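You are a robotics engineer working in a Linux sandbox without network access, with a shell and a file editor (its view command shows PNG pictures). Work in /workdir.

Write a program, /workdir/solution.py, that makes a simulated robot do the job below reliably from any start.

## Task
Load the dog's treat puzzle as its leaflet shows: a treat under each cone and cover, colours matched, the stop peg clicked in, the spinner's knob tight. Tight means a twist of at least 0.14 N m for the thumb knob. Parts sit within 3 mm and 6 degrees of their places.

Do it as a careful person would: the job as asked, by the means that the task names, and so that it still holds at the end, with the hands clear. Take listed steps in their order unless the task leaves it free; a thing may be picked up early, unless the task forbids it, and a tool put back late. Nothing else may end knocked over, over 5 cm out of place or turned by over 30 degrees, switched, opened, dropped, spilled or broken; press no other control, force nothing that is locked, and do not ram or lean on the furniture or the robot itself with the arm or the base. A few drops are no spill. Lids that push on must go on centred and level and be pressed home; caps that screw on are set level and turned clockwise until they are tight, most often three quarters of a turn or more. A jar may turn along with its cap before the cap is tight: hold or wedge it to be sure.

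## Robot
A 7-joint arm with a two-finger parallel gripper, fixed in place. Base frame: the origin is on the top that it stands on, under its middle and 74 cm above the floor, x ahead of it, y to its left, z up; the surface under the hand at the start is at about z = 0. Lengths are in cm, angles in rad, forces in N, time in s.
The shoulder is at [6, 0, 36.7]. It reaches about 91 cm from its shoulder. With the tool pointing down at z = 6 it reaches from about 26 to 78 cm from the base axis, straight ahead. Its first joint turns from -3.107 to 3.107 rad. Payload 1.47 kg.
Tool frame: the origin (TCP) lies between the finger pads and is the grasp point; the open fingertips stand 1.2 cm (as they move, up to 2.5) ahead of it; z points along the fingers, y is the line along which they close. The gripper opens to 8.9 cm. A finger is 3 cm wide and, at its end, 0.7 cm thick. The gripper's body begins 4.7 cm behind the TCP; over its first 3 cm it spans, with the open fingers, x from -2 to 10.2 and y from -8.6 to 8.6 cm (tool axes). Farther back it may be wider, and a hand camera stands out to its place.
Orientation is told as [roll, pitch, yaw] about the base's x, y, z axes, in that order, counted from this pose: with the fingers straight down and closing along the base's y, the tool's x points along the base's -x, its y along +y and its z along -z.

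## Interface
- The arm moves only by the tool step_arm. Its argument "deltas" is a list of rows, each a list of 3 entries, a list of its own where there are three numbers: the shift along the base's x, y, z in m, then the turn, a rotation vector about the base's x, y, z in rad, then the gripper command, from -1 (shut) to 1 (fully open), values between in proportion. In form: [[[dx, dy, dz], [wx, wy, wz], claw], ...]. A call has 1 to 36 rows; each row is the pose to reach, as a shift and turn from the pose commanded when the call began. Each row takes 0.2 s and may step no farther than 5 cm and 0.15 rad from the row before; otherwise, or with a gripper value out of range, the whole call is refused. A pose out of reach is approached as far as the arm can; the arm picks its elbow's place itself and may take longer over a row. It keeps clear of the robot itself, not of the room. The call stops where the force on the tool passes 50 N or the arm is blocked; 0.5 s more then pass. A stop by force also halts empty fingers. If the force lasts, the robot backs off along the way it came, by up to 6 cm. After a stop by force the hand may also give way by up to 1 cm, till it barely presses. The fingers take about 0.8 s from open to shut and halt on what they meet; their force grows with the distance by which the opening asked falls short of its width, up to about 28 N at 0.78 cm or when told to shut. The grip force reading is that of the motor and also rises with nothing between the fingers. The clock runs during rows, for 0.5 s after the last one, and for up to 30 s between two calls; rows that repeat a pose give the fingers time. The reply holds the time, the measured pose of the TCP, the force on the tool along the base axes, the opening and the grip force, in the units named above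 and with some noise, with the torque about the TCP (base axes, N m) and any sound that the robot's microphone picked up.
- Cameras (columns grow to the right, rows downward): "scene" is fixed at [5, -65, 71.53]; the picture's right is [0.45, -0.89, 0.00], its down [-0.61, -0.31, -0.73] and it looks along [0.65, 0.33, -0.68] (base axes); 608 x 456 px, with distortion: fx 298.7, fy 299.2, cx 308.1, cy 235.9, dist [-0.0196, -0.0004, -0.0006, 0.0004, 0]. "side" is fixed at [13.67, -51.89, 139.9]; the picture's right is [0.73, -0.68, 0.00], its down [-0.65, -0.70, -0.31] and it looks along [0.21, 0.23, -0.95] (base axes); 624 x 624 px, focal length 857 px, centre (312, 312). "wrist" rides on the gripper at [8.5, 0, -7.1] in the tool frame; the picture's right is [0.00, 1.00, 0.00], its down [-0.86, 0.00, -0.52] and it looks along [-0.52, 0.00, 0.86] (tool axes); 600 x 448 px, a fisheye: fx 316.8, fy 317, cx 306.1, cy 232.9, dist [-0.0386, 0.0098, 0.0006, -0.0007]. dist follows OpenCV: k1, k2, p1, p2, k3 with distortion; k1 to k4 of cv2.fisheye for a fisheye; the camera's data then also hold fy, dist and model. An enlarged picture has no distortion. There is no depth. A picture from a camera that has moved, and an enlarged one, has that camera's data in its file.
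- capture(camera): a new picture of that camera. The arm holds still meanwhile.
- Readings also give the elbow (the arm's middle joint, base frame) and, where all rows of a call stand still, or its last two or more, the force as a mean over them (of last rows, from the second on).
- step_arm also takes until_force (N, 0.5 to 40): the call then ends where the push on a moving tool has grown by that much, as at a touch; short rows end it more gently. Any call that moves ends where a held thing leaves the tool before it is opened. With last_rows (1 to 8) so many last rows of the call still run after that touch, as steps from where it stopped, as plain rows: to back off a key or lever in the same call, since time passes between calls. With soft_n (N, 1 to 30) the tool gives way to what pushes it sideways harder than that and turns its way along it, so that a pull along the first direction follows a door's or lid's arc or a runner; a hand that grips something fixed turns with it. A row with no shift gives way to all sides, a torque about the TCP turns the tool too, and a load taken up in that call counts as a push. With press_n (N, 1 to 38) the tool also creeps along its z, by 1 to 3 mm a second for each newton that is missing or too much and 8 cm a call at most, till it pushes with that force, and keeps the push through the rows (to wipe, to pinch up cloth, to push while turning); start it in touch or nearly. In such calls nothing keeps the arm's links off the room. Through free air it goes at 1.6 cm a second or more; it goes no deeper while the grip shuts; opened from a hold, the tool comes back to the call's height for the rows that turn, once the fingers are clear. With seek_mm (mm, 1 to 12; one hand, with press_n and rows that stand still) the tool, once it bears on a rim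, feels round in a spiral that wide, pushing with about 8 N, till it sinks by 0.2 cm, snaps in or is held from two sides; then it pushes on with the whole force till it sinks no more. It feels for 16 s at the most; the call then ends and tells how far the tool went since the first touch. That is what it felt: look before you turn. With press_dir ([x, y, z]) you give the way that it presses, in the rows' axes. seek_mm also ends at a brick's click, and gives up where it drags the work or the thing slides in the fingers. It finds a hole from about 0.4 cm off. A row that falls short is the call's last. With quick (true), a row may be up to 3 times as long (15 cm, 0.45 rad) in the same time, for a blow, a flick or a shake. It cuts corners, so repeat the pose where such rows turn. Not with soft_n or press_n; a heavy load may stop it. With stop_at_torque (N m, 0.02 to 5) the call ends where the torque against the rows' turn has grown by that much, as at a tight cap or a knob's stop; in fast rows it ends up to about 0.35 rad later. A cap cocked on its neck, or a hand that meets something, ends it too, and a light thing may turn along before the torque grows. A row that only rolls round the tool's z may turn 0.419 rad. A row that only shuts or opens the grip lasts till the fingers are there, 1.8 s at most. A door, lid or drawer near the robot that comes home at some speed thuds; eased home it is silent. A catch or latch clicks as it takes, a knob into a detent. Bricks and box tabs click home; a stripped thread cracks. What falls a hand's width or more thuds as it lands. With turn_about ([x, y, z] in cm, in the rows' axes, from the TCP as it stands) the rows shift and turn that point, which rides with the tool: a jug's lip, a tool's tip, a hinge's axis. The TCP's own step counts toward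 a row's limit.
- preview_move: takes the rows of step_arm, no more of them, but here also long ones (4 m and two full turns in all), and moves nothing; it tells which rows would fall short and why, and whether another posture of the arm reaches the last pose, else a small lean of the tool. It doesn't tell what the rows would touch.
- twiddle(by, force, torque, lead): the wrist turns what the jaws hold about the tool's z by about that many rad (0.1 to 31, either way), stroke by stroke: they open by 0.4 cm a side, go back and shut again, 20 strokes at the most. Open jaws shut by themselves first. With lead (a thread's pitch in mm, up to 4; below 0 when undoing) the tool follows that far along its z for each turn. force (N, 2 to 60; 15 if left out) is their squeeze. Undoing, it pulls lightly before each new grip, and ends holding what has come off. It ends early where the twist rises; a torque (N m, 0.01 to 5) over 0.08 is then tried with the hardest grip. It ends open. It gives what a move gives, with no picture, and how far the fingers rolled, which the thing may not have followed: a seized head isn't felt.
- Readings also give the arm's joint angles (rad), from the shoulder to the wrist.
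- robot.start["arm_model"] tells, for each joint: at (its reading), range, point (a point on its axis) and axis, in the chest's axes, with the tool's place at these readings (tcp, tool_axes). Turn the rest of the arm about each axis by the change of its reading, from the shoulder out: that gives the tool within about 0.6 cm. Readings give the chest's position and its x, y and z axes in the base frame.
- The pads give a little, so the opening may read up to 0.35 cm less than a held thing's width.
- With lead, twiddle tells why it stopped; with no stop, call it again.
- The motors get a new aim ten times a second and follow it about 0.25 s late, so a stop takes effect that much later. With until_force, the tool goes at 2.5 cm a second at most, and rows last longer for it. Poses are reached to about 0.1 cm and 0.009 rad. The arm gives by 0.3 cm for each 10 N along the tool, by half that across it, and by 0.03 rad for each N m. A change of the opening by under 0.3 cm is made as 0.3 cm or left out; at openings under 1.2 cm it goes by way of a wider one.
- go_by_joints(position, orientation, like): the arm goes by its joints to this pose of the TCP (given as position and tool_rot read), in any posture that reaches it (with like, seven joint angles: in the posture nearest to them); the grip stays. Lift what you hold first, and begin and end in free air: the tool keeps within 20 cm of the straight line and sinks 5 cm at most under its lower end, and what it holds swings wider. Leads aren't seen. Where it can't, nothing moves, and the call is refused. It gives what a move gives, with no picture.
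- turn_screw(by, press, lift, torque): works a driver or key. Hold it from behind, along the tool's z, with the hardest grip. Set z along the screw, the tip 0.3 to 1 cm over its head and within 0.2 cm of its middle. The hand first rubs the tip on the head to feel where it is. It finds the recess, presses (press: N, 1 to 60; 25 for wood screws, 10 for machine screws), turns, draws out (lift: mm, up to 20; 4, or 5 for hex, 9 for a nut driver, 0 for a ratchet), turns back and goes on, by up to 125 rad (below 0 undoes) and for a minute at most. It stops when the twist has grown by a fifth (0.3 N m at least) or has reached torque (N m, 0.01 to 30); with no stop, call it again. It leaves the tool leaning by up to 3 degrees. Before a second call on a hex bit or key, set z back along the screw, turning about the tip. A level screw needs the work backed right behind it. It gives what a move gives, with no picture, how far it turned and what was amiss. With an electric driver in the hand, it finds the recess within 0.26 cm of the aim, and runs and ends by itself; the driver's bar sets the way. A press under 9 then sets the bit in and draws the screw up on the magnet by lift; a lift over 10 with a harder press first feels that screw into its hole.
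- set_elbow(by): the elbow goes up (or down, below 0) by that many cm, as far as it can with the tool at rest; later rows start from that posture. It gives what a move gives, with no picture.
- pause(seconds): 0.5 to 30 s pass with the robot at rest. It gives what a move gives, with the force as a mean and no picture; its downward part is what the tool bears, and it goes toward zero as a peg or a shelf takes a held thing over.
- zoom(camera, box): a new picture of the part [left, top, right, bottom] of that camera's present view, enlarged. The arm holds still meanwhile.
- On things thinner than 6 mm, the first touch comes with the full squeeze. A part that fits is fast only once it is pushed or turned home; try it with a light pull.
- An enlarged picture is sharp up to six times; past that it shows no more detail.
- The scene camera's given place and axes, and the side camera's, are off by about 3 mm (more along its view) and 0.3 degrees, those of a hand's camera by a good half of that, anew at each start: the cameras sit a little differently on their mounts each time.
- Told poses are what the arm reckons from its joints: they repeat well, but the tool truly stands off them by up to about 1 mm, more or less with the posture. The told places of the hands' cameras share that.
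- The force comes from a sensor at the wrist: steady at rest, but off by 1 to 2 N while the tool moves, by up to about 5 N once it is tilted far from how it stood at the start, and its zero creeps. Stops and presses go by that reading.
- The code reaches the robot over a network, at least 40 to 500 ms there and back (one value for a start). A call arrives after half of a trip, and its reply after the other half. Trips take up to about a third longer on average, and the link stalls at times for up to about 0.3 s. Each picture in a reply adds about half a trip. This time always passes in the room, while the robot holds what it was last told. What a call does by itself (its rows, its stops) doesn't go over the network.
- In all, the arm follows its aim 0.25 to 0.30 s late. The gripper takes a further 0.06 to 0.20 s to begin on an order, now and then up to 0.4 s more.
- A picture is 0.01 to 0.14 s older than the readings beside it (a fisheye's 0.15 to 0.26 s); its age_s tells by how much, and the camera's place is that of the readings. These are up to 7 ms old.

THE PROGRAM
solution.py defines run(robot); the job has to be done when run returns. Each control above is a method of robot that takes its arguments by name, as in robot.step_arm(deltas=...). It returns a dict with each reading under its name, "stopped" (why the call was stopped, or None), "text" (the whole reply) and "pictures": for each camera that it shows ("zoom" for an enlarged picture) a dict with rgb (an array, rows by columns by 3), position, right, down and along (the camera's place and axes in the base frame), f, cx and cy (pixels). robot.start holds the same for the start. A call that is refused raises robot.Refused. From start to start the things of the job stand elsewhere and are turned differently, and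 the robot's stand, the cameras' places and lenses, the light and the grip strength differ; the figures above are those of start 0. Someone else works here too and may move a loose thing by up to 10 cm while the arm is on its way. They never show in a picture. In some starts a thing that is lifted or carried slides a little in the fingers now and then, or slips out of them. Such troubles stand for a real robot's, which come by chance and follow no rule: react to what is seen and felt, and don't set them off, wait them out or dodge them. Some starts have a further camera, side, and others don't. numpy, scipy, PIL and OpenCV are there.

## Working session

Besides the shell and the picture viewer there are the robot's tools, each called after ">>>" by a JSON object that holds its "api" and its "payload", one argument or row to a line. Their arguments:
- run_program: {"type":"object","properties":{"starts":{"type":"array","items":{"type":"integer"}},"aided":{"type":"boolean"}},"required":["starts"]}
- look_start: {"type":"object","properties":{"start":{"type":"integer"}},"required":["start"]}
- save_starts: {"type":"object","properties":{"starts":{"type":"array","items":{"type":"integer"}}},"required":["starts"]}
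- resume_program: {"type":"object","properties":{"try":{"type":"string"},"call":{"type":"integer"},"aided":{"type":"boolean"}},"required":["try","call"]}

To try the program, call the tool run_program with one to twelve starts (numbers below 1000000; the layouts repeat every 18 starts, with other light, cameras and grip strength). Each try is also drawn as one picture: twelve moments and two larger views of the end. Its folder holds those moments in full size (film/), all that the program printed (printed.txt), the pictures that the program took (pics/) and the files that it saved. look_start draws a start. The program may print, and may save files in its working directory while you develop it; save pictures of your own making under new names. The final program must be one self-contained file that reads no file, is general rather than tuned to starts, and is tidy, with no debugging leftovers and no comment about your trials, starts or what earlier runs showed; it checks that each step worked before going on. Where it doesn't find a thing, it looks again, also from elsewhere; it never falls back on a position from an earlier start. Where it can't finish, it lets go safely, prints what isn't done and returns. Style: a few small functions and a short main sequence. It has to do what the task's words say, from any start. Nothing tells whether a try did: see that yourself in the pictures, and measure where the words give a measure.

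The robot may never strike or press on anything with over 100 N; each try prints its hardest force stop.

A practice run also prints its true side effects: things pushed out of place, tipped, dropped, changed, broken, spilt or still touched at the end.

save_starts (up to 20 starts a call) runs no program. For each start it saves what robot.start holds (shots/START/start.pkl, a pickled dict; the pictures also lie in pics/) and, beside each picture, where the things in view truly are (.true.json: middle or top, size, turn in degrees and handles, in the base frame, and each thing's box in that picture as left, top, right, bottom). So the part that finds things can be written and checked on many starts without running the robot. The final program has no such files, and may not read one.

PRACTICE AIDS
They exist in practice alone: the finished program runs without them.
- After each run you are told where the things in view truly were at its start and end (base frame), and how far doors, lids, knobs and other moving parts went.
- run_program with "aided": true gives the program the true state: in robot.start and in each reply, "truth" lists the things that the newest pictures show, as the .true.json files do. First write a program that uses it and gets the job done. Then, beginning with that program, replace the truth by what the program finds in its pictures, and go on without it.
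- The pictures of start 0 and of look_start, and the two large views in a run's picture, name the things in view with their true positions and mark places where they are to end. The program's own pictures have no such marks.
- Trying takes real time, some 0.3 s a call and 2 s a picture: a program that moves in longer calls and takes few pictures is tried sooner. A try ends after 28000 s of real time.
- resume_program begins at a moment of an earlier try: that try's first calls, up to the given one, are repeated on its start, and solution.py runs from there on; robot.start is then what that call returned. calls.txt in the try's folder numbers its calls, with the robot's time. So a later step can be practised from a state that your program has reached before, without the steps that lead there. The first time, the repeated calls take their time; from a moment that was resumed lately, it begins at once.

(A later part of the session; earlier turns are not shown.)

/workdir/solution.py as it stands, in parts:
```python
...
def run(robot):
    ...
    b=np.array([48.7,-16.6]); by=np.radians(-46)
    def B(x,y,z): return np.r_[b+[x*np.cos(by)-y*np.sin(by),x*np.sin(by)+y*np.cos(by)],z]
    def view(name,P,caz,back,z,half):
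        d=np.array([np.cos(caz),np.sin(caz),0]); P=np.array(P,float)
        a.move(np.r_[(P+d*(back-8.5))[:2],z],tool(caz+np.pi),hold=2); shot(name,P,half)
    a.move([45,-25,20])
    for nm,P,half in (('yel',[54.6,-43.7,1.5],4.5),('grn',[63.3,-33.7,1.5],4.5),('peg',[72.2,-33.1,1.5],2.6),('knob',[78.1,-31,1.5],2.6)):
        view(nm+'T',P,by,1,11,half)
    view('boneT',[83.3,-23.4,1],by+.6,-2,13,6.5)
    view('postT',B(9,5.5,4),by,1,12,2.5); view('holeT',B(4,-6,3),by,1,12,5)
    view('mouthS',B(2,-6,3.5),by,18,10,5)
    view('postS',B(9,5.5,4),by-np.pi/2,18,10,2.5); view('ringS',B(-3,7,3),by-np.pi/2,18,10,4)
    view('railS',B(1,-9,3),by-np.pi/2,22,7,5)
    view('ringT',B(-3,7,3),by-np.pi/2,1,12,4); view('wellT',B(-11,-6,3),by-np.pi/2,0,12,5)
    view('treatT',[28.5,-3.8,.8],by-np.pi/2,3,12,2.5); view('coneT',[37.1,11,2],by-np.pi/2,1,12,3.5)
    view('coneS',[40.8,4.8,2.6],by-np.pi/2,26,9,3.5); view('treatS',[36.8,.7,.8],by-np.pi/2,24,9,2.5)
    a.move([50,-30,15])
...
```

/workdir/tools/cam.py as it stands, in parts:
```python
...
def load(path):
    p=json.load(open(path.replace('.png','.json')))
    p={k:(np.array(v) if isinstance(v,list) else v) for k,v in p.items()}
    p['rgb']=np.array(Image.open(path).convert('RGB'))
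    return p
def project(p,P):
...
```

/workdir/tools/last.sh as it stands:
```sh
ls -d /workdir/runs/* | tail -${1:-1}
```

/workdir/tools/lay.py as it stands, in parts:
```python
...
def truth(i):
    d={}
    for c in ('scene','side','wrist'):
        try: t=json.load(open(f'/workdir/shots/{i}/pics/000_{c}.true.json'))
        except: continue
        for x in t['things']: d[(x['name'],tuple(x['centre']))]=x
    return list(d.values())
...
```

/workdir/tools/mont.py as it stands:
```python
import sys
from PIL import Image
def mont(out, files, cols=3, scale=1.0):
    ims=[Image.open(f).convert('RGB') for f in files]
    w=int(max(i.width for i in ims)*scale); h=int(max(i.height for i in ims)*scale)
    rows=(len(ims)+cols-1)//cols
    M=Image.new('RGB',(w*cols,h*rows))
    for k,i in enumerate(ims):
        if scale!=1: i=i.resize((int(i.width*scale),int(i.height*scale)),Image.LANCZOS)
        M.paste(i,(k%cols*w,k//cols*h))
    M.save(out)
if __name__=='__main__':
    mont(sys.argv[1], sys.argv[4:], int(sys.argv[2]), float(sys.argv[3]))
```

>>> {"api": "run_program", "payload": {
  "starts": [0],
  "aided": true
}}

```text
start 0: the program crashed; ended at 12 s after 5 calls; force stops 0; side effects: none; picture: runs/006_start0/film.png
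truly, at the start (base frame, cm): puzzle board middle [48.7, -16.6, 2.8], turned -46.0 degrees; liver treat middle [30.3, -19.6, 0.8], turned -22.0 degrees; liver treat middle [28.5, -3.8, 0.8], turned -25.0 degrees; liver treat middle [22.3, 5.9, 0.8], turned 1.0 degrees; liver treat middle [36.8, 0.7, 0.8], turned 63.0 degrees; liver treat middle [32.2, 5.4, 0.8], turned 131.0 degrees; wooden cone middle [37.1, 11.0, 2.6], turned -55.0 degrees; wooden cone middle [32.3, 17.6, 2.6], turned -78.0 degrees; wooden cone middle [40.8, 4.8, 2.6], turned -50.0 degrees; sliding cover middle [54.6, -43.7, 1.7], turned -18.0 degrees; sliding cover middle [63.3, -33.7, 1.7], turned -31.0 degrees; bone spinner middle [83.3, -23.4, 0.8], turned -54.0 degrees; stop peg middle [72.2, -33.1, 1.6], turned -61.0 degrees; thumb knob middle [78.1, -31.0, 1.4], turned -77.0 degrees; puzzle leaflet middle [62.8, 9.8, 13.3], turned -53.0 degrees
truly, at the end (base frame, cm): puzzle board middle [48.7, -16.6, 2.8], turned -46.0 degrees; liver treat middle [30.3, -19.6, 0.8], turned -22.0 degrees; liver treat middle [28.5, -3.8, 0.8], turned -25.0 degrees; liver treat middle [22.3, 5.9, 0.8], turned 1.0 degrees; liver treat middle [36.8, 0.7, 0.8], turned 63.0 degrees; liver treat middle [32.2, 5.4, 0.8], turned 131.0 degrees; wooden cone middle [37.1, 11.0, 2.6], turned -55.0 degrees; wooden cone middle [32.3, 17.6, 2.6], turned -78.0 degrees; wooden cone middle [40.8, 4.8, 2.6], turned -50.0 degrees; sliding cover middle [54.6, -43.7, 1.7], turned -18.0 degrees; sliding cover middle [63.3, -33.7, 1.7], turned -31.0 degrees; bone spinner middle [83.3, -23.4, 0.8], turned -54.0 degrees; stop peg middle [72.2, -33.1, 1.6], turned -61.0 degrees; thumb knob middle [78.1, -31.0, 1.4], turned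 -77.0 degrees
Traceback (most recent call last):
  File "solution.py", line 87, in run
    view(nm+'T',P,by,1,11,half)
    ~~~~^^^^^^^^^^^^^^^^^^^^^^^
  File "solution.py", line 84, in view
    a.move(np.r_[(P+d*(back-8.5))[:2],z],tool(caz+np.pi),hold=2); shot(name,P,half)
                                                                  ~~~~^^^^^^^^^^^^^
  File "solution.py", line 76, in shot
    r=robot.zoom(camera='wrist',box=[u-h,v-h,u+h,v+h]); print(name,u,v,h,r['text'],a.r['position'])
Refused: -5.621829923901075 is not a number from 0 to 448
```

```bash
cd /workdir; D=$(tools/last.sh); cp $D/log.pkl part_views.pkl; grep -E "times|stopped" $D/printed.txt | cut -c1-200; python3 - <<EOF
import pickle; from PIL import Image
L=pickle.load(open('$D/log.pkl','rb'))
for k,p in L.items(): Image.fromarray(p['rgb']).save(f'/tmp/y_{k}.png')
EOF
python3 tools/mont.py /tmp/a.png 4 0.75 /tmp/y_{yel,peg,knob,bone}T.png /tmp/y_{yel,peg,knob,bone}S.png /tmp/y_{cone,treat}{T,S}.png;  python3 tools/mont.py /tmp/b.png 4 0.75 /tmp/y_{postT,holeT,ringT,wellT,postS,mouthS,ringS,railS}.png
```

```text
cp: cannot stat '/workdir/runs/006_start0/log.pkl': No such file or directory
Traceback (most recent call last):
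  File "<stdin>", line 2, in <module>
FileNotFoundError: [Errno 2] No such file or directory: '/workdir/runs/006_start0/log.pkl'
Traceback (most recent call last):
  File "/workdir/tools/mont.py", line 13, in <module>
    mont(sys.argv[1], sys.argv[4:], int(sys.argv[2]), float(sys.argv[3]))
    ~~~~^^^^^^^^^^^^^^^^^^^^^^^^^^^^^^^^^^^^^^^^^^^^^^^^^^^^^^^^^^^^^^^^^
  File "/workdir/tools/mont.py", line 4, in mont
    ims=[Image.open(f).convert('RGB') for f in files]
         ~~~~~~~~~~^^^
FileNotFoundError: [Errno 2] No such file or directory: '/tmp/y_yelT.png'
Traceback (most recent call last):
  File "/workdir/tools/mont.py", line 13, in <module>
    mont(sys.argv[1], sys.argv[4:], int(sys.argv[2]), float(sys.argv[3]))
    ~~~~^^^^^^^^^^^^^^^^^^^^^^^^^^^^^^^^^^^^^^^^^^^^^^^^^^^^^^^^^^^^^^^^^
  File "/workdir/tools/mont.py", line 4, in mont
    ims=[Image.open(f).convert('RGB') for f in files]
         ~~~~~~~~~~^^^
FileNotFoundError: [Errno 2] No such file or directory: '/tmp/y_postT.png'
```

View /tmp/a.png

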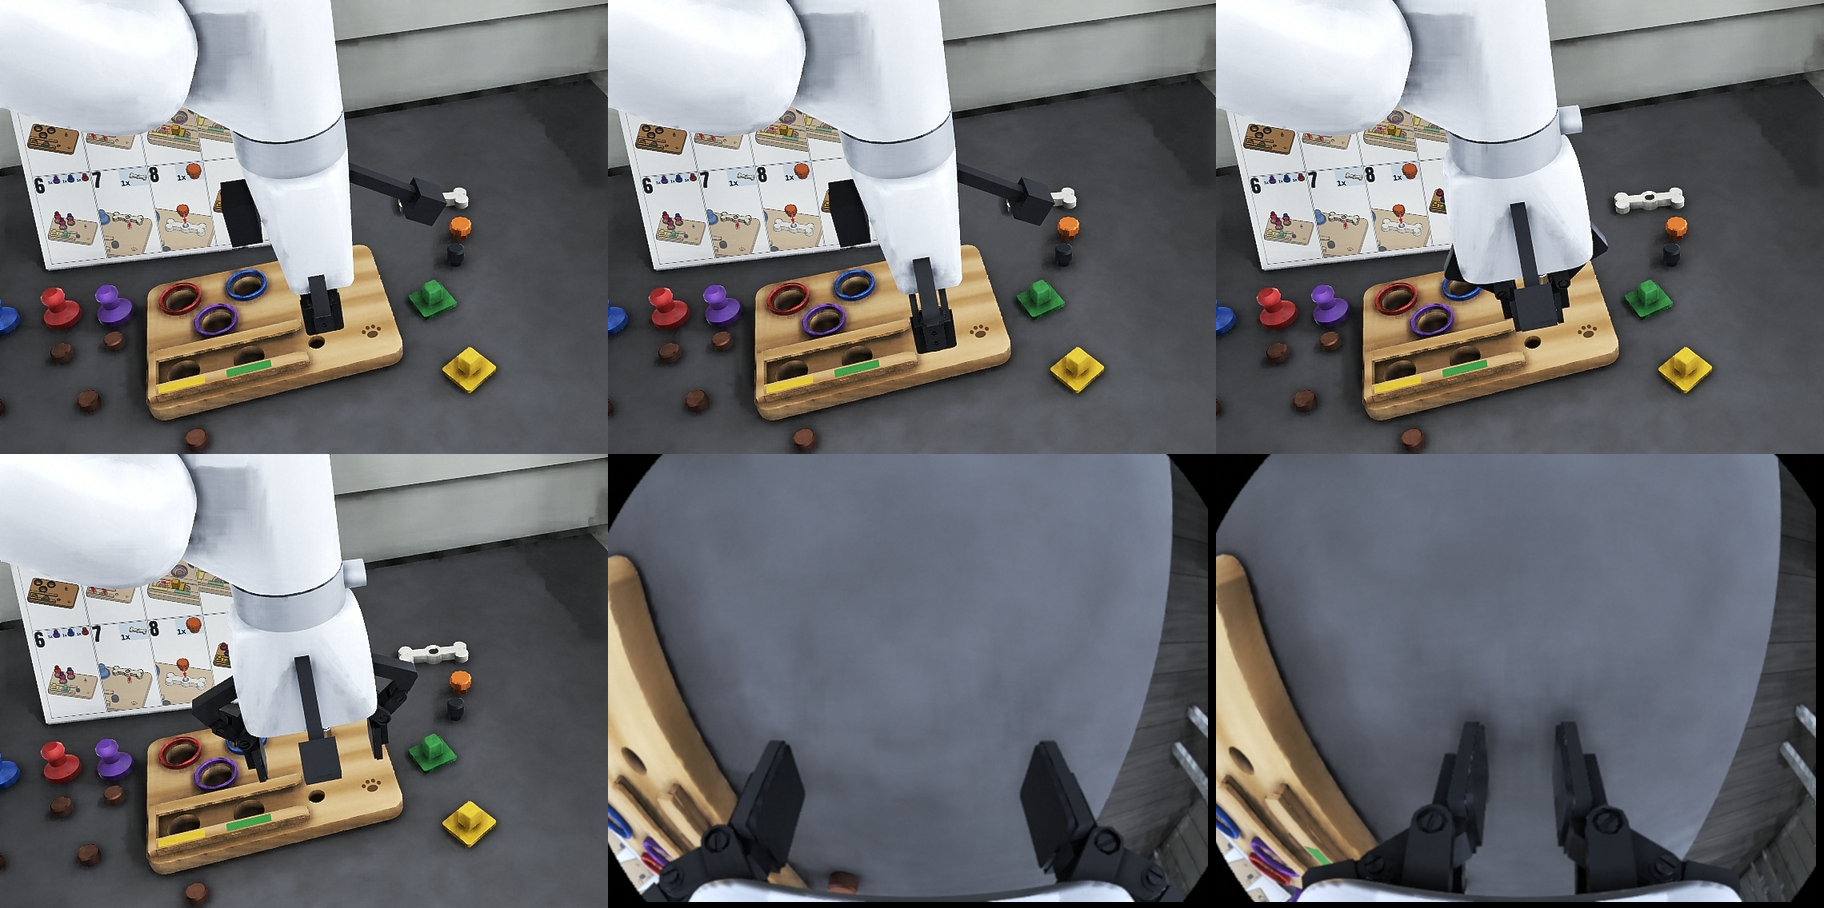

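View /tmp/b.png

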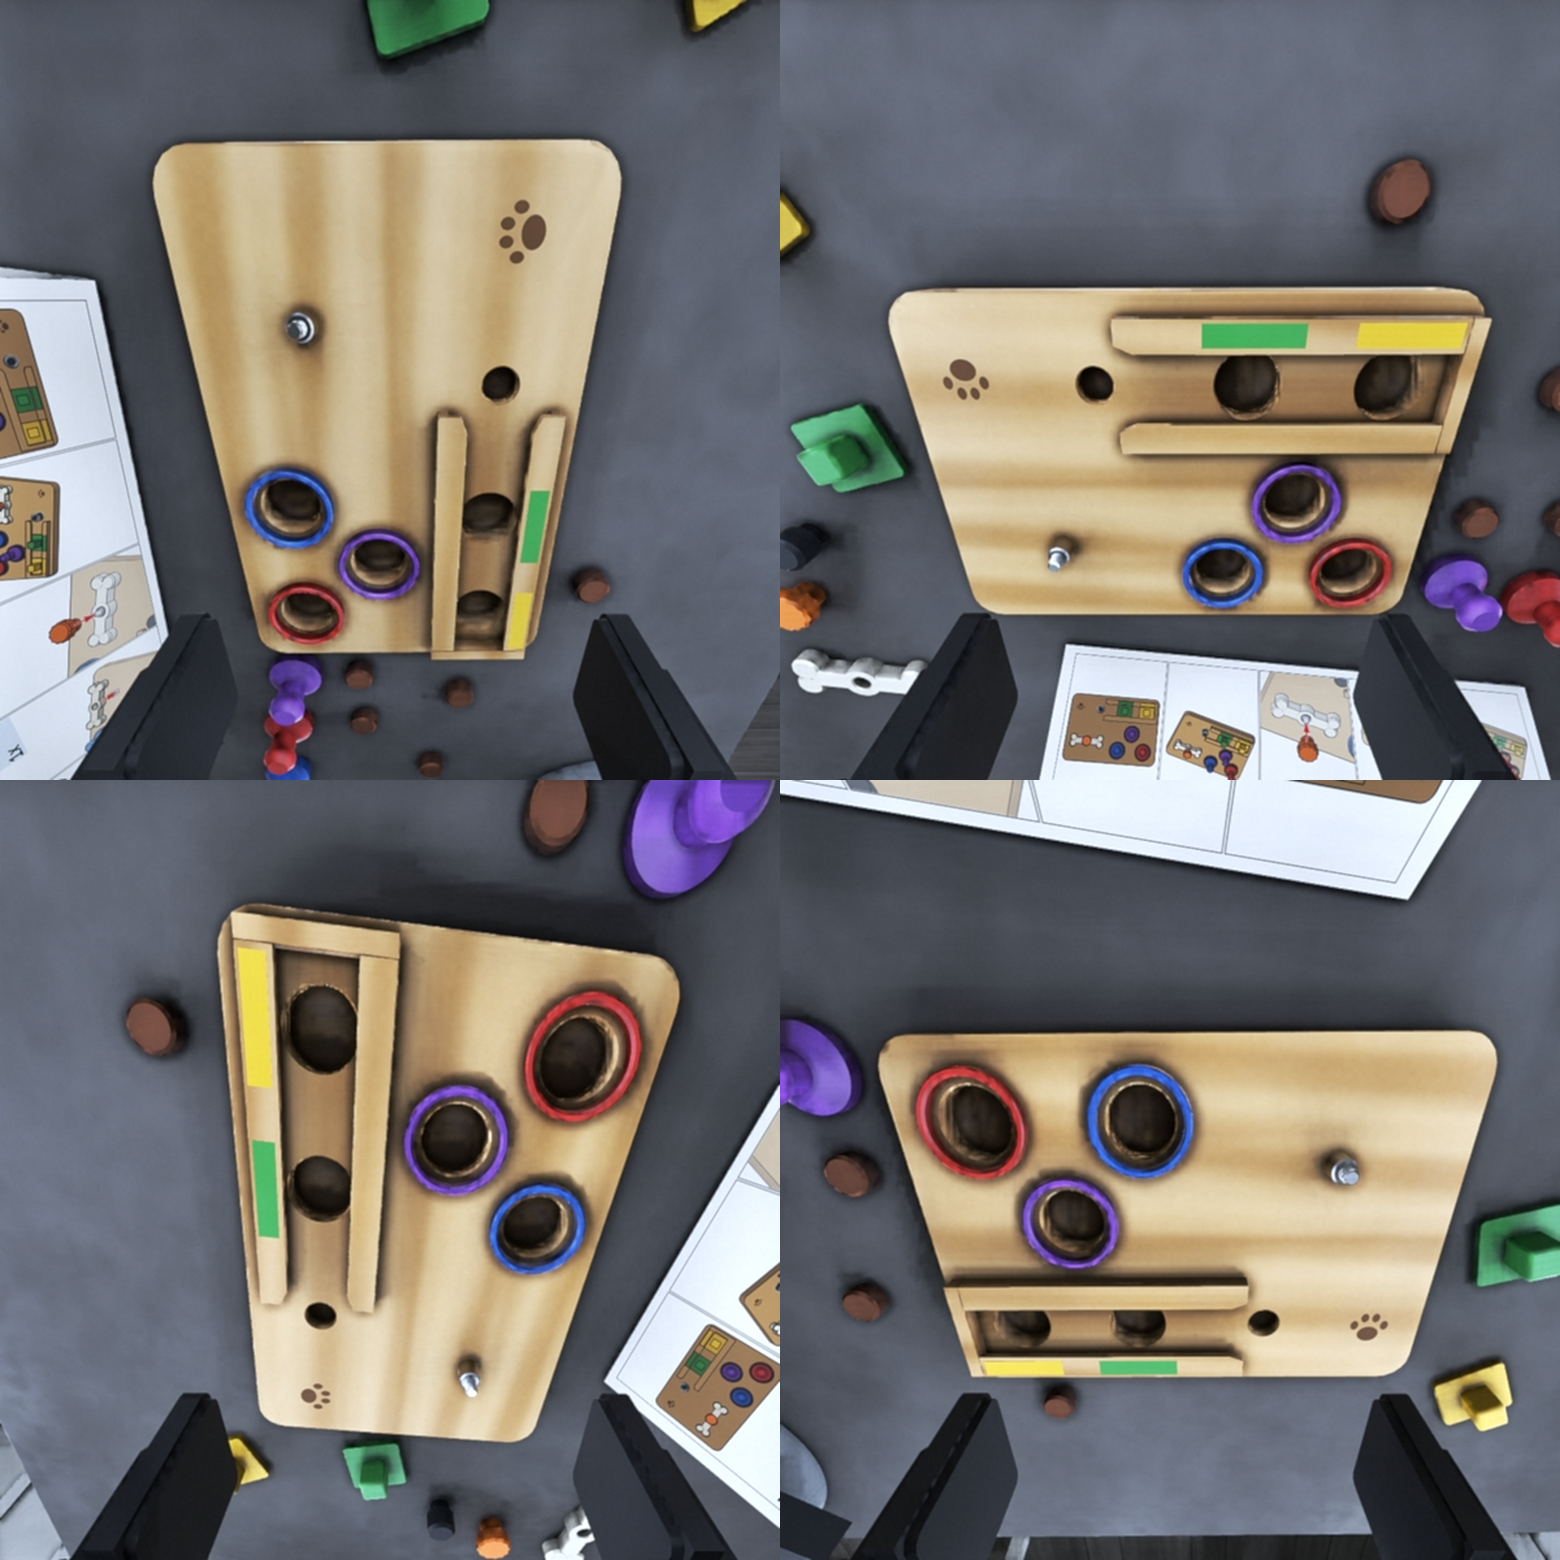

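```bash
cd /workdir; rm /tmp/a.png /tmp/b.png; sed -i "s/box=\[u-h,v-h,u+h,v+h\]/box=np.clip([u-h,v-h,u+h,v+h],0,[600,448,600,448]).tolist()/; s/view(nm+'T',P,by,1,11,half)/view(nm+'T',P,by,3,11,half)/; s/by+.6,-2,13,6.5/by+.6,1,13,6.5/" solution.py
```

```text
(no output)
```

>>> {"api": "run_program", "payload": {
  "starts": [0],
  "aided": true
}}

```text
start 0: the program ran to its end; ended at 70 s after 46 calls; force stops 0; side effects: none; picture: runs/007_start0/film.png
truly, at the start (base frame, cm): puzzle board middle [48.7, -16.6, 2.8], turned -46.0 degrees; liver treat middle [30.3, -19.6, 0.8], turned -22.0 degrees; liver treat middle [28.5, -3.8, 0.8], turned -25.0 degrees; liver treat middle [22.3, 5.9, 0.8], turned 1.0 degrees; liver treat middle [36.8, 0.7, 0.8], turned 63.0 degrees; liver treat middle [32.2, 5.4, 0.8], turned 131.0 degrees; wooden cone middle [37.1, 11.0, 2.6], turned -55.0 degrees; wooden cone middle [32.3, 17.6, 2.6], turned -78.0 degrees; wooden cone middle [40.8, 4.8, 2.6], turned -50.0 degrees; sliding cover middle [54.6, -43.7, 1.7], turned -18.0 degrees; sliding cover middle [63.3, -33.7, 1.7], turned -31.0 degrees; bone spinner middle [83.3, -23.4, 0.8], turned -54.0 degrees; stop peg middle [72.2, -33.1, 1.6], turned -61.0 degrees; thumb knob middle [78.1, -31.0, 1.4], turned -77.0 degrees; puzzle leaflet middle [62.8, 9.8, 13.3], turned -53.0 degrees
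truly, at the end (base frame, cm): puzzle board middle [48.7, -16.6, 2.8], turned -46.0 degrees; liver treat middle [30.3, -19.6, 0.8], turned -22.0 degrees; liver treat middle [28.5, -3.8, 0.8], turned -25.0 degrees; liver treat middle [22.3, 5.9, 0.8], turned 1.0 degrees; liver treat middle [36.8, 0.7, 0.8], turned 63.0 degrees; liver treat middle [32.2, 5.4, 0.8], turned 131.0 degrees; wooden cone middle [37.1, 11.0, 2.6], turned -55.0 degrees; wooden cone middle [32.3, 17.6, 2.6], turned -78.0 degrees; wooden cone middle [40.8, 4.8, 2.6], turned -50.0 degrees; sliding cover middle [54.6, -43.7, 1.7], turned -18.0 degrees; sliding cover middle [63.3, -33.7, 1.7], turned -31.0 degrees; bone spinner middle [83.3, -23.4, 0.8], turned -54.0 degrees; stop peg middle [72.2, -33.1, 1.6], turned -61.0 degrees; thumb knob middle [78.1, -31.0, 1.4], turned -77.0 degrees; puzzle leaflet middle [62.8, 9.8, 13.3], turned -53.0 degrees
grnT 305.8299163596881 118.66525441021766 84.4204050596914 2.83 times; it has an f, cx and cy of its own [59.5, -29.76, 11.01]
pegT 305.6209230710481 118.59957198990011 48.71951666846798 5.16 times; it has an f, cx and cy of its own [68.4, -29.16, 11.03]
knobT 285.61646775577776 106.93466848840217 49.08112167636237 4.86 times; it has an f, cx and cy of its own [73.11, -27.32, 10.99]
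boneT 296.95651535127837 62.58420939423516 107.64356167020479 2.07 times; it has an f, cx and cy of its own [74.84, -22.18, 13.01]
postT 283.00935534828375 71.45549660689039 52.07197229533174 3.97 times; it has an f, cx and cy of its own [52.51, -14.16, 12.04]
holeT 284.5001979981782 70.21959856896461 98.0483989054234 2.28 times; it has an f, cx and cy of its own [40.74, -18.52, 11.99]
mouthS 290.72922444033725 347.83693067007016 71.82819248388715 3.34 times; it has an f, cx and cy of its own [51.16, -29.34, 9.96]
postS 297.9046253156852 367.3046600935638 40 5.92 times; it has an f, cx and cy of its own [50.89, -26.19, 9.94]
ringS 297.7039037608595 356.0095940373382 53.48213971527485 4.52 times; it has an f, cx and cy of its own [43.62, -16.48, 9.97]
railS 297.7244798017465 413.717207788533 61.9933295905685 3.90 times; it has an f, cx and cy of its own [32.04, -33.21, 6.99]
ringT 294.8914292906367 100.9107961924395 78.11175794370267 2.88 times; it has an f, cx and cy of its own [55.89, -4.65, 12.01]
wellT 294.0479384822398 81.40953270978358 98.09393286088114 2.30 times; it has an f, cx and cy of its own [41.69, -7.19, 12.03]
treatT 295.71854312825803 129.9607323801703 42.258314277347466 6.13 times; it has an f, cx and cy of its own [31.23, -0.24, 12.01]
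coneT 295.10879841979187 98.06277877382996 64.34525154136989 3.55 times; it has an f, cx and cy of its own [41.33, 15.98, 12.03]
coneS 298.80006059681233 409.03688392952125 40 5.09 times; it has an f, cx and cy of its own [27.01, -7.63, 9.04]
treatS 298.80133734265723 382.8564408065631 40 5.60 times; it has an f, cx and cy of its own [24.48, -10.31, 9.0]
yelS 304.04562632234024 405.06963162375405 48.37972227998843 4.50 times; it has an f, cx and cy of its own [37.9, -49.45, 8.01]
pegS 304.04479612776106 405.25456761159825 40 5.13 times; it has an f, cx and cy of its own [55.5, -38.85, 7.99]
knobS 303.9713063681233 405.25258422895365 40 5.13 times; it has an f, cx and cy of its own [61.38, -36.75, 8.0]
boneS 304.06509310441476 400.75399527305854 69.36394945754775 3.47 times; it has an f, cx and cy of its own [66.6, -29.15, 7.98]
```

```bash
cd /workdir; D=$(tools/last.sh); cp $D/log.pkl part_views.pkl; grep -E "stopped" $D/printed.txt | cut -c1-200; python3 - <<EOF
import pickle; from PIL import Image
L=pickle.load(open('$D/log.pkl','rb'))
for k,p in L.items(): Image.fromarray(p['rgb']).save(f'/tmp/y_{k}.png')
EOF
python3 tools/mont.py /tmp/a.png 4 0.65 /tmp/y_{yel,peg,knob,bone}T.png /tmp/y_{yel,peg,knob,bone}S.png /tmp/y_{cone,treat}{T,S}.png;  python3 tools/mont.py /tmp/b.png 4 0.65 /tmp/y_{postT,holeT,ringT,wellT,postS,mouthS,ringS,railS}.png
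```

```text
(no output)
```

View /tmp/a.png

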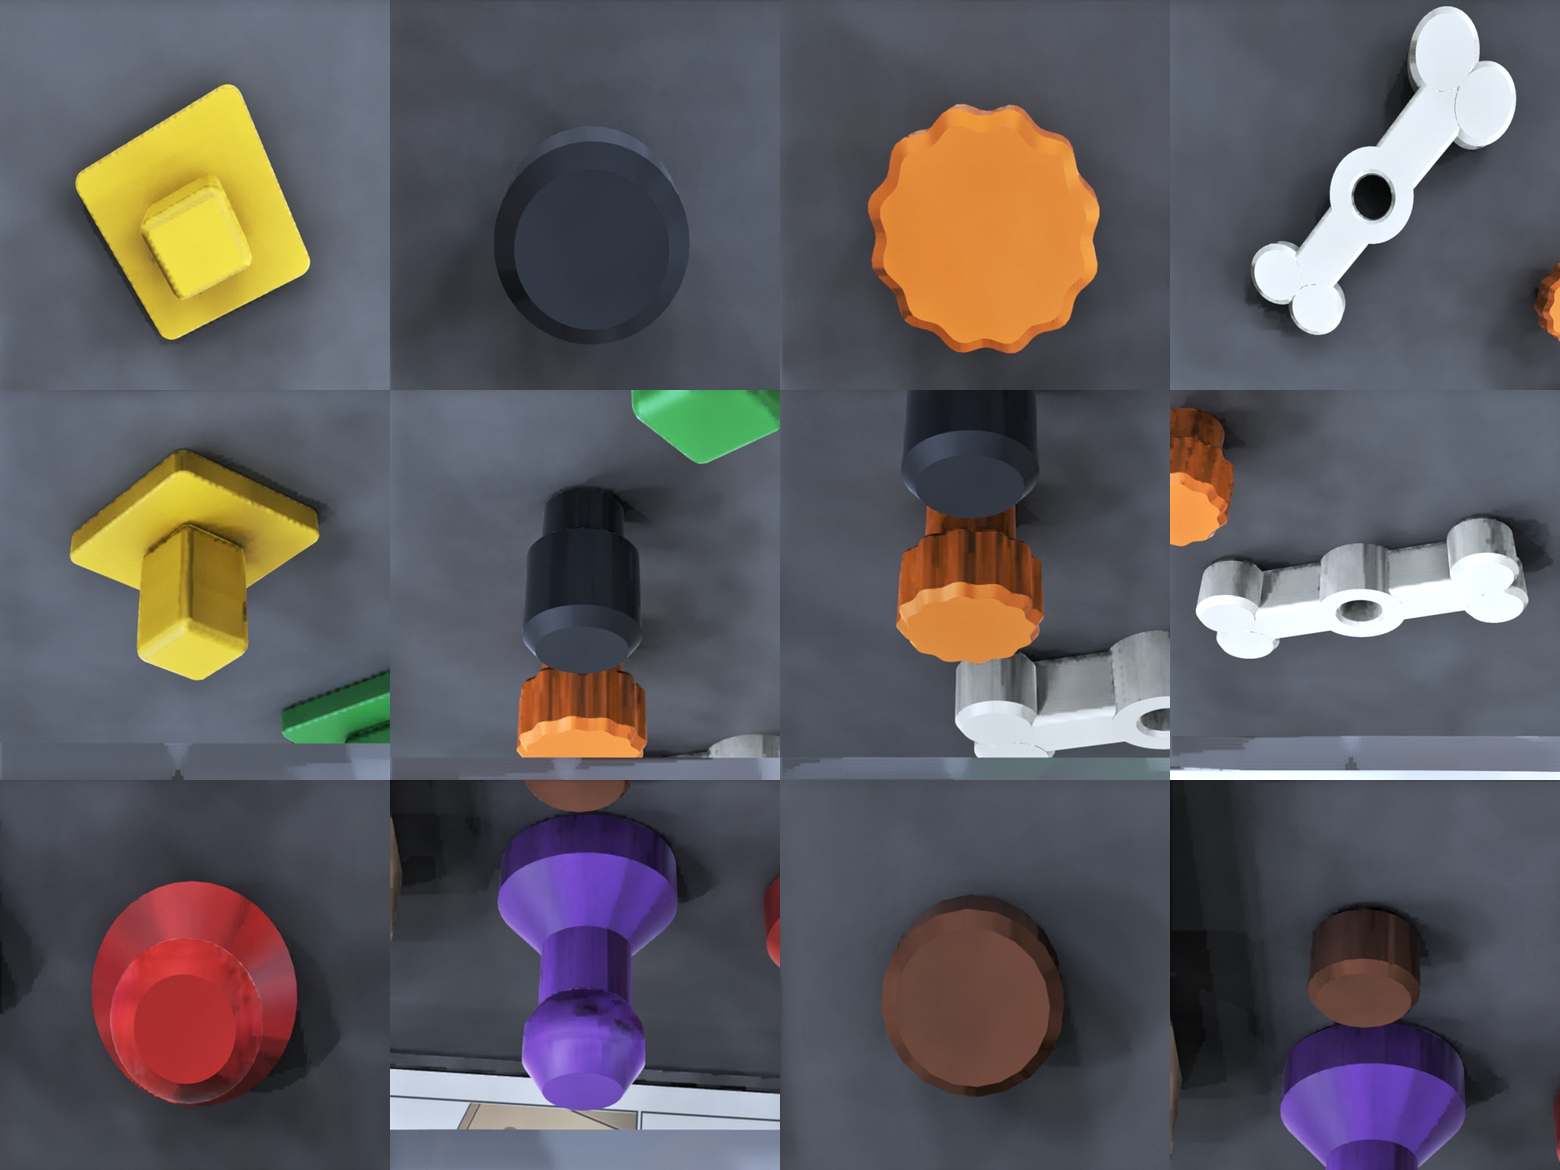

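View /tmp/b.png

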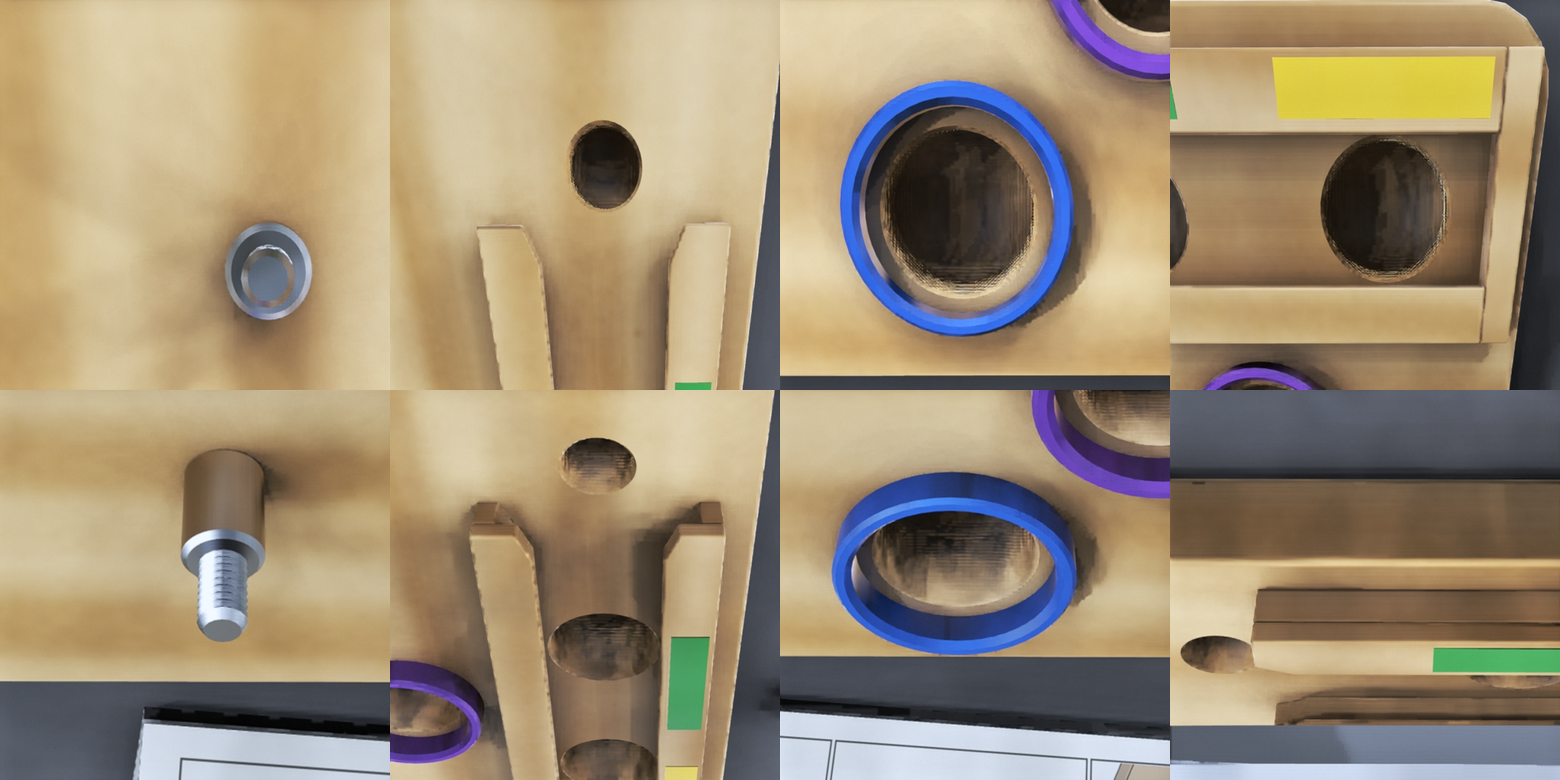

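>>> {"api": "save_starts", "payload": {
  "starts": [18,19,20,21,22,23,24,25,26,27,28,29,30,31,32,33,34,35]
}}

```text
shots/18: start.pkl, pics/000_scene.true.json, pics/000_wrist.true.json, pics/000_side.true.json
shots/19: start.pkl, pics/000_scene.true.json, pics/000_wrist.true.json, pics/000_side.true.json
shots/20: start.pkl, pics/000_scene.true.json, pics/000_wrist.true.json, pics/000_side.true.json
shots/21: start.pkl, pics/000_scene.true.json, pics/000_wrist.true.json, pics/000_side.true.json
shots/22: start.pkl, pics/000_scene.true.json, pics/000_wrist.true.json, pics/000_side.true.json
shots/23: start.pkl, pics/000_scene.true.json, pics/000_wrist.true.json, pics/000_side.true.json
shots/24: start.pkl, pics/000_scene.true.json, pics/000_wrist.true.json, pics/000_side.true.json
shots/25: start.pkl, pics/000_scene.true.json, pics/000_wrist.true.json, pics/000_side.true.json
shots/26: start.pkl, pics/000_scene.true.json, pics/000_wrist.true.json, pics/000_side.true.json
shots/27: start.pkl, pics/000_scene.true.json, pics/000_wrist.true.json, pics/000_side.true.json
shots/28: start.pkl, pics/000_scene.true.json, pics/000_wrist.true.json, pics/000_side.true.json
shots/29: start.pkl, pics/000_scene.true.json, pics/000_wrist.true.json, pics/000_side.true.json
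shots/30: start.pkl, pics/000_scene.true.json, pics/000_wrist.true.json, pics/000_side.true.json
shots/31: start.pkl, pics/000_scene.true.json, pics/000_wrist.true.json, pics/000_side.true.json
shots/32: start.pkl, pics/000_scene.true.json, pics/000_wrist.true.json, pics/000_side.true.json
shots/33: start.pkl, pics/000_scene.true.json, pics/000_wrist.true.json, pics/000_side.true.json
shots/34: start.pkl, pics/000_scene.true.json, pics/000_wrist.true.json, pics/000_side.true.json
shots/35: start.pkl, pics/000_scene.true.json, pics/000_wrist.true.json, pics/000_side.true.json
```

```bash
cd /workdir; python3 - <<'EOF'
import sys; sys.path.insert(0,'tools')
from cam import *; from lay import truth
import colorsys
np.set_printoptions(precision=2,suppress=True,linewidth=170)
print([ (i, sorted(pickle.load(open(f'shots/{i}/start.pkl','rb'))['pictures'])==['scene','side','wrist']) for i in range(18,36)])
print([ (t['name'],t['centre']) for t in truth(18)][:4], [ (t['name'],t['centre']) for t in truth(0)][:4])
for cam in ('wrist','scene'):
  st={}
  for i in range(36):
    s=pickle.load(open(f'shots/{i}/start.pkl','rb')); p=s['pictures'][cam]; im=cv2.GaussianBlur(p['rgb'],(0,0),0.7).astype(float)
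    T=json.load(open(f'shots/{i}/pics/000_{cam}.true.json'))['things']
    def at(P):
        u,v=np.round(project(p,P)).astype(int)
        return im[v,u] if 0<=v<im.shape[0] and 0<=u<im.shape[1] else None
    for t in T:
        n=t['name'].split()[-1]; c=np.array(t['centre'],float)
        if n in('leaflet',): continue
        a=np.radians(t['yaw']); ex=np.array([np.cos(a),np.sin(a),0])
        P=c*[1,1,1.8]
        if n=='spinner': P=P+ex*2.6
        if n=='board': P=c+ex*9
        col=at(P)
        ring=[at(c*[1,1,0]+4.5*np.array([np.cos(w),np.sin(w),0])) for w in np.arange(0,6.2,.3)]; ring=[r for r in ring if r is not None]
        if col is None or len(ring)<10: continue
        tab=np.median(ring,0)
        if n=='board': tab=st.get('last',[tab])[-1]
        else: st['last']=[tab]
        wb=col/tab*tab.mean(); h,sa,v=colorsys.rgb_to_hsv(*wb); h=(h*360+30)%360-30
        if n=='cone': n+='R' if h<60 else 'B' if h<240 else 'P'
        if n=='cover': n+='Y' if h<80 else 'G'
        st.setdefault(n,[]).append([h,sa,v,col.mean()/tab.mean()])
        if n!='board': st.setdefault('table',[]).append([tab[0]/tab[1],tab[2]/tab[1],tab.mean(),1])
  print(cam)
  for n in sorted(st):
    if n!='last': print(f'{n:8}',len(st[n]),*np.percentile(st[n],[3,15,50,85,97],axis=0).T)
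EOF
```

```text
[(18, True), (19, True), (20, True), (21, True), (22, True), (23, True), (24, True), (25, True), (26, True), (27, True), (28, True), (29, True), (30, True), (31, True), (32, True), (33, True), (34, True), (35, True)]
[('puzzle board', [48.7, -16.6, 2.8]), ('liver treat', [30.3, -19.6, 0.8]), ('liver treat', [28.5, -3.8, 0.8]), ('liver treat', [22.3, 5.9, 0.8])] [('puzzle board', [48.7, -16.6, 2.8]), ('liver treat', [30.3, -19.6, 0.8]), ('liver treat', [28.5, -3.8, 0.8]), ('liver treat', [22.3, 5.9, 0.8])]
wrist
board    35 [32.05 35.33 40.61 45.21 52.65] [0.22 0.29 0.36 0.49 0.54] [130.69 187.89 203.06 229.34 255.82] [0.87 1.59 2.09 2.44 3.77]
coneB    30 [ 87.96 217.   220.18 221.1  221.97] [0.04 0.55 0.72 0.75 0.76] [ 26.39 133.83 180.06 205.92 228.66] [0.8  1.35 1.49 1.71 1.87]
coneP    34 [261.75 264.27 266.83 269.12 270.67] [0.5  0.53 0.59 0.6  0.61] [128.42 156.45 170.41 199.8  217.44] [1.42 1.48 1.69 2.02 2.23]
coneR    34 [-1.91  1.17  1.92  3.29  3.99] [0.51 0.65 0.71 0.74 0.76] [127.42 156.79 173.58 195.04 216.49] [1.19 1.26 1.36 1.6  1.98]
coverG   27 [126.58 130.1  132.68 136.91 147.11] [0.26 0.34 0.4  0.49 0.55] [120.73 167.31 192.29 215.11 235.24] [1.04 1.37 1.52 1.75 1.83]
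coverY   28 [-0.82 48.01 53.59 59.87 63.3 ] [0.02 0.34 0.46 0.56 0.6 ] [ 27.7  176.92 231.15 249.49 256.62] [0.73 1.68 2.04 2.34 2.47]
knob     34 [24.24 27.32 32.92 37.6  59.59] [0.05 0.43 0.56 0.62 0.72] [ 25.27 187.58 227.97 247.59 253.81] [0.59 1.65 1.93 2.05 2.18]
peg      30 [205.37 209.21 216.19 223.3  262.04] [0.08 0.1  0.11 0.13 0.33] [ 46.77  60.21  71.97  98.82 109.08] [0.52 0.63 0.79 0.92 1.08]
spinner  32 [ 39.71  52.93 154.97 230.68 263.38] [0.01 0.02 0.05 0.09 0.17] [ 26.3  119.85 233.55 256.83 263.19] [0.6  1.72 2.78 3.04 3.35]
table    402 [0.94 0.98 1.02 1.08 1.12] [0.9  0.94 0.99 1.05 1.13] [ 42.37  65.72  84.    99.33 118.67] [1. 1. 1. 1. 1.]
treat    153 [14.36 15.91 17.37 19.09 63.31] [0.09 0.47 0.51 0.53 0.54] [ 46.99  84.7  109.09 131.02 149.11] [0.65 0.77 0.87 1.   1.14]
scene
board    36 [27.98 34.65 40.59 45.19 58.23] [0.18 0.26 0.4  0.51 0.59] [165.96 179.69 199.7  220.27 238.19] [1.44 1.8  2.05 2.45 3.02]
coneB    36 [215.4  217.47 220.62 222.16 223.51] [0.52 0.6  0.67 0.71 0.73] [ 98.65 114.39 178.73 205.56 211.89] [0.96 1.26 1.58 1.81 2.04]
coneP    36 [260.3  263.33 265.71 270.29 271.25] [0.41 0.49 0.54 0.58 0.59] [ 94.6  119.92 168.17 189.04 194.51] [1.1  1.42 1.68 1.94 2.22]
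coneR    36 [-2.01  0.21  1.31  2.1   4.13] [0.45 0.57 0.66 0.71 0.76] [ 92.1  133.46 172.11 186.97 202.54] [1.03 1.22 1.44 1.66 1.9 ]
coverG   36 [124.98 126.79 128.77 131.92 135.42] [0.31 0.42 0.52 0.58 0.59] [ 59.88  97.7  162.22 182.6  196.72] [0.43 0.8  1.36 1.6  2.21]
coverY   36 [41.58 46.06 50.51 54.02 55.5 ] [0.49 0.51 0.66 0.73 0.78] [ 99.02 150.22 218.38 240.37 256.6 ] [0.78 1.23 2.11 2.31 2.52]
knob     36 [22.8  23.93 28.81 32.84 35.14] [0.49 0.58 0.69 0.75 0.79] [124.64 166.52 217.31 239.14 256.49] [0.98 1.4  1.88 2.05 2.27]
peg      36 [196.9  211.63 220.56 245.6  290.52] [0.05 0.08 0.1  0.13 0.23] [19.4  32.8  50.62 63.35 78.95] [0.22 0.44 0.59 0.73 0.98]
spinner  36 [ 44.87  50.13  70.92 205.14 230.07] [0.01 0.02 0.05 0.09 0.27] [130.5  185.08 222.92 248.97 263.73] [1.7  2.27 2.68 3.08 3.37]
table    468 [0.91 0.97 1.02 1.08 1.16] [0.88 0.93 0.99 1.06 1.1 ] [ 52.67  63.67  78.67  92.32 107.33] [1. 1. 1. 1. 1.]
treat    180 [14.35 16.28 17.43 18.67 21.15] [0.29 0.42 0.48 0.52 0.54] [ 53.52  74.06  96.75 121.03 132.94] [0.51 0.71 0.86 1.02 1.19]
```

```bash
cd /workdir; python3 tools/mont.py /tmp/a.png 4 0.62 shots/{1,3,5,6,9,10,12,14,16,23,27,29}/pics/000_wrist.png
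```

```text
(no output)
```

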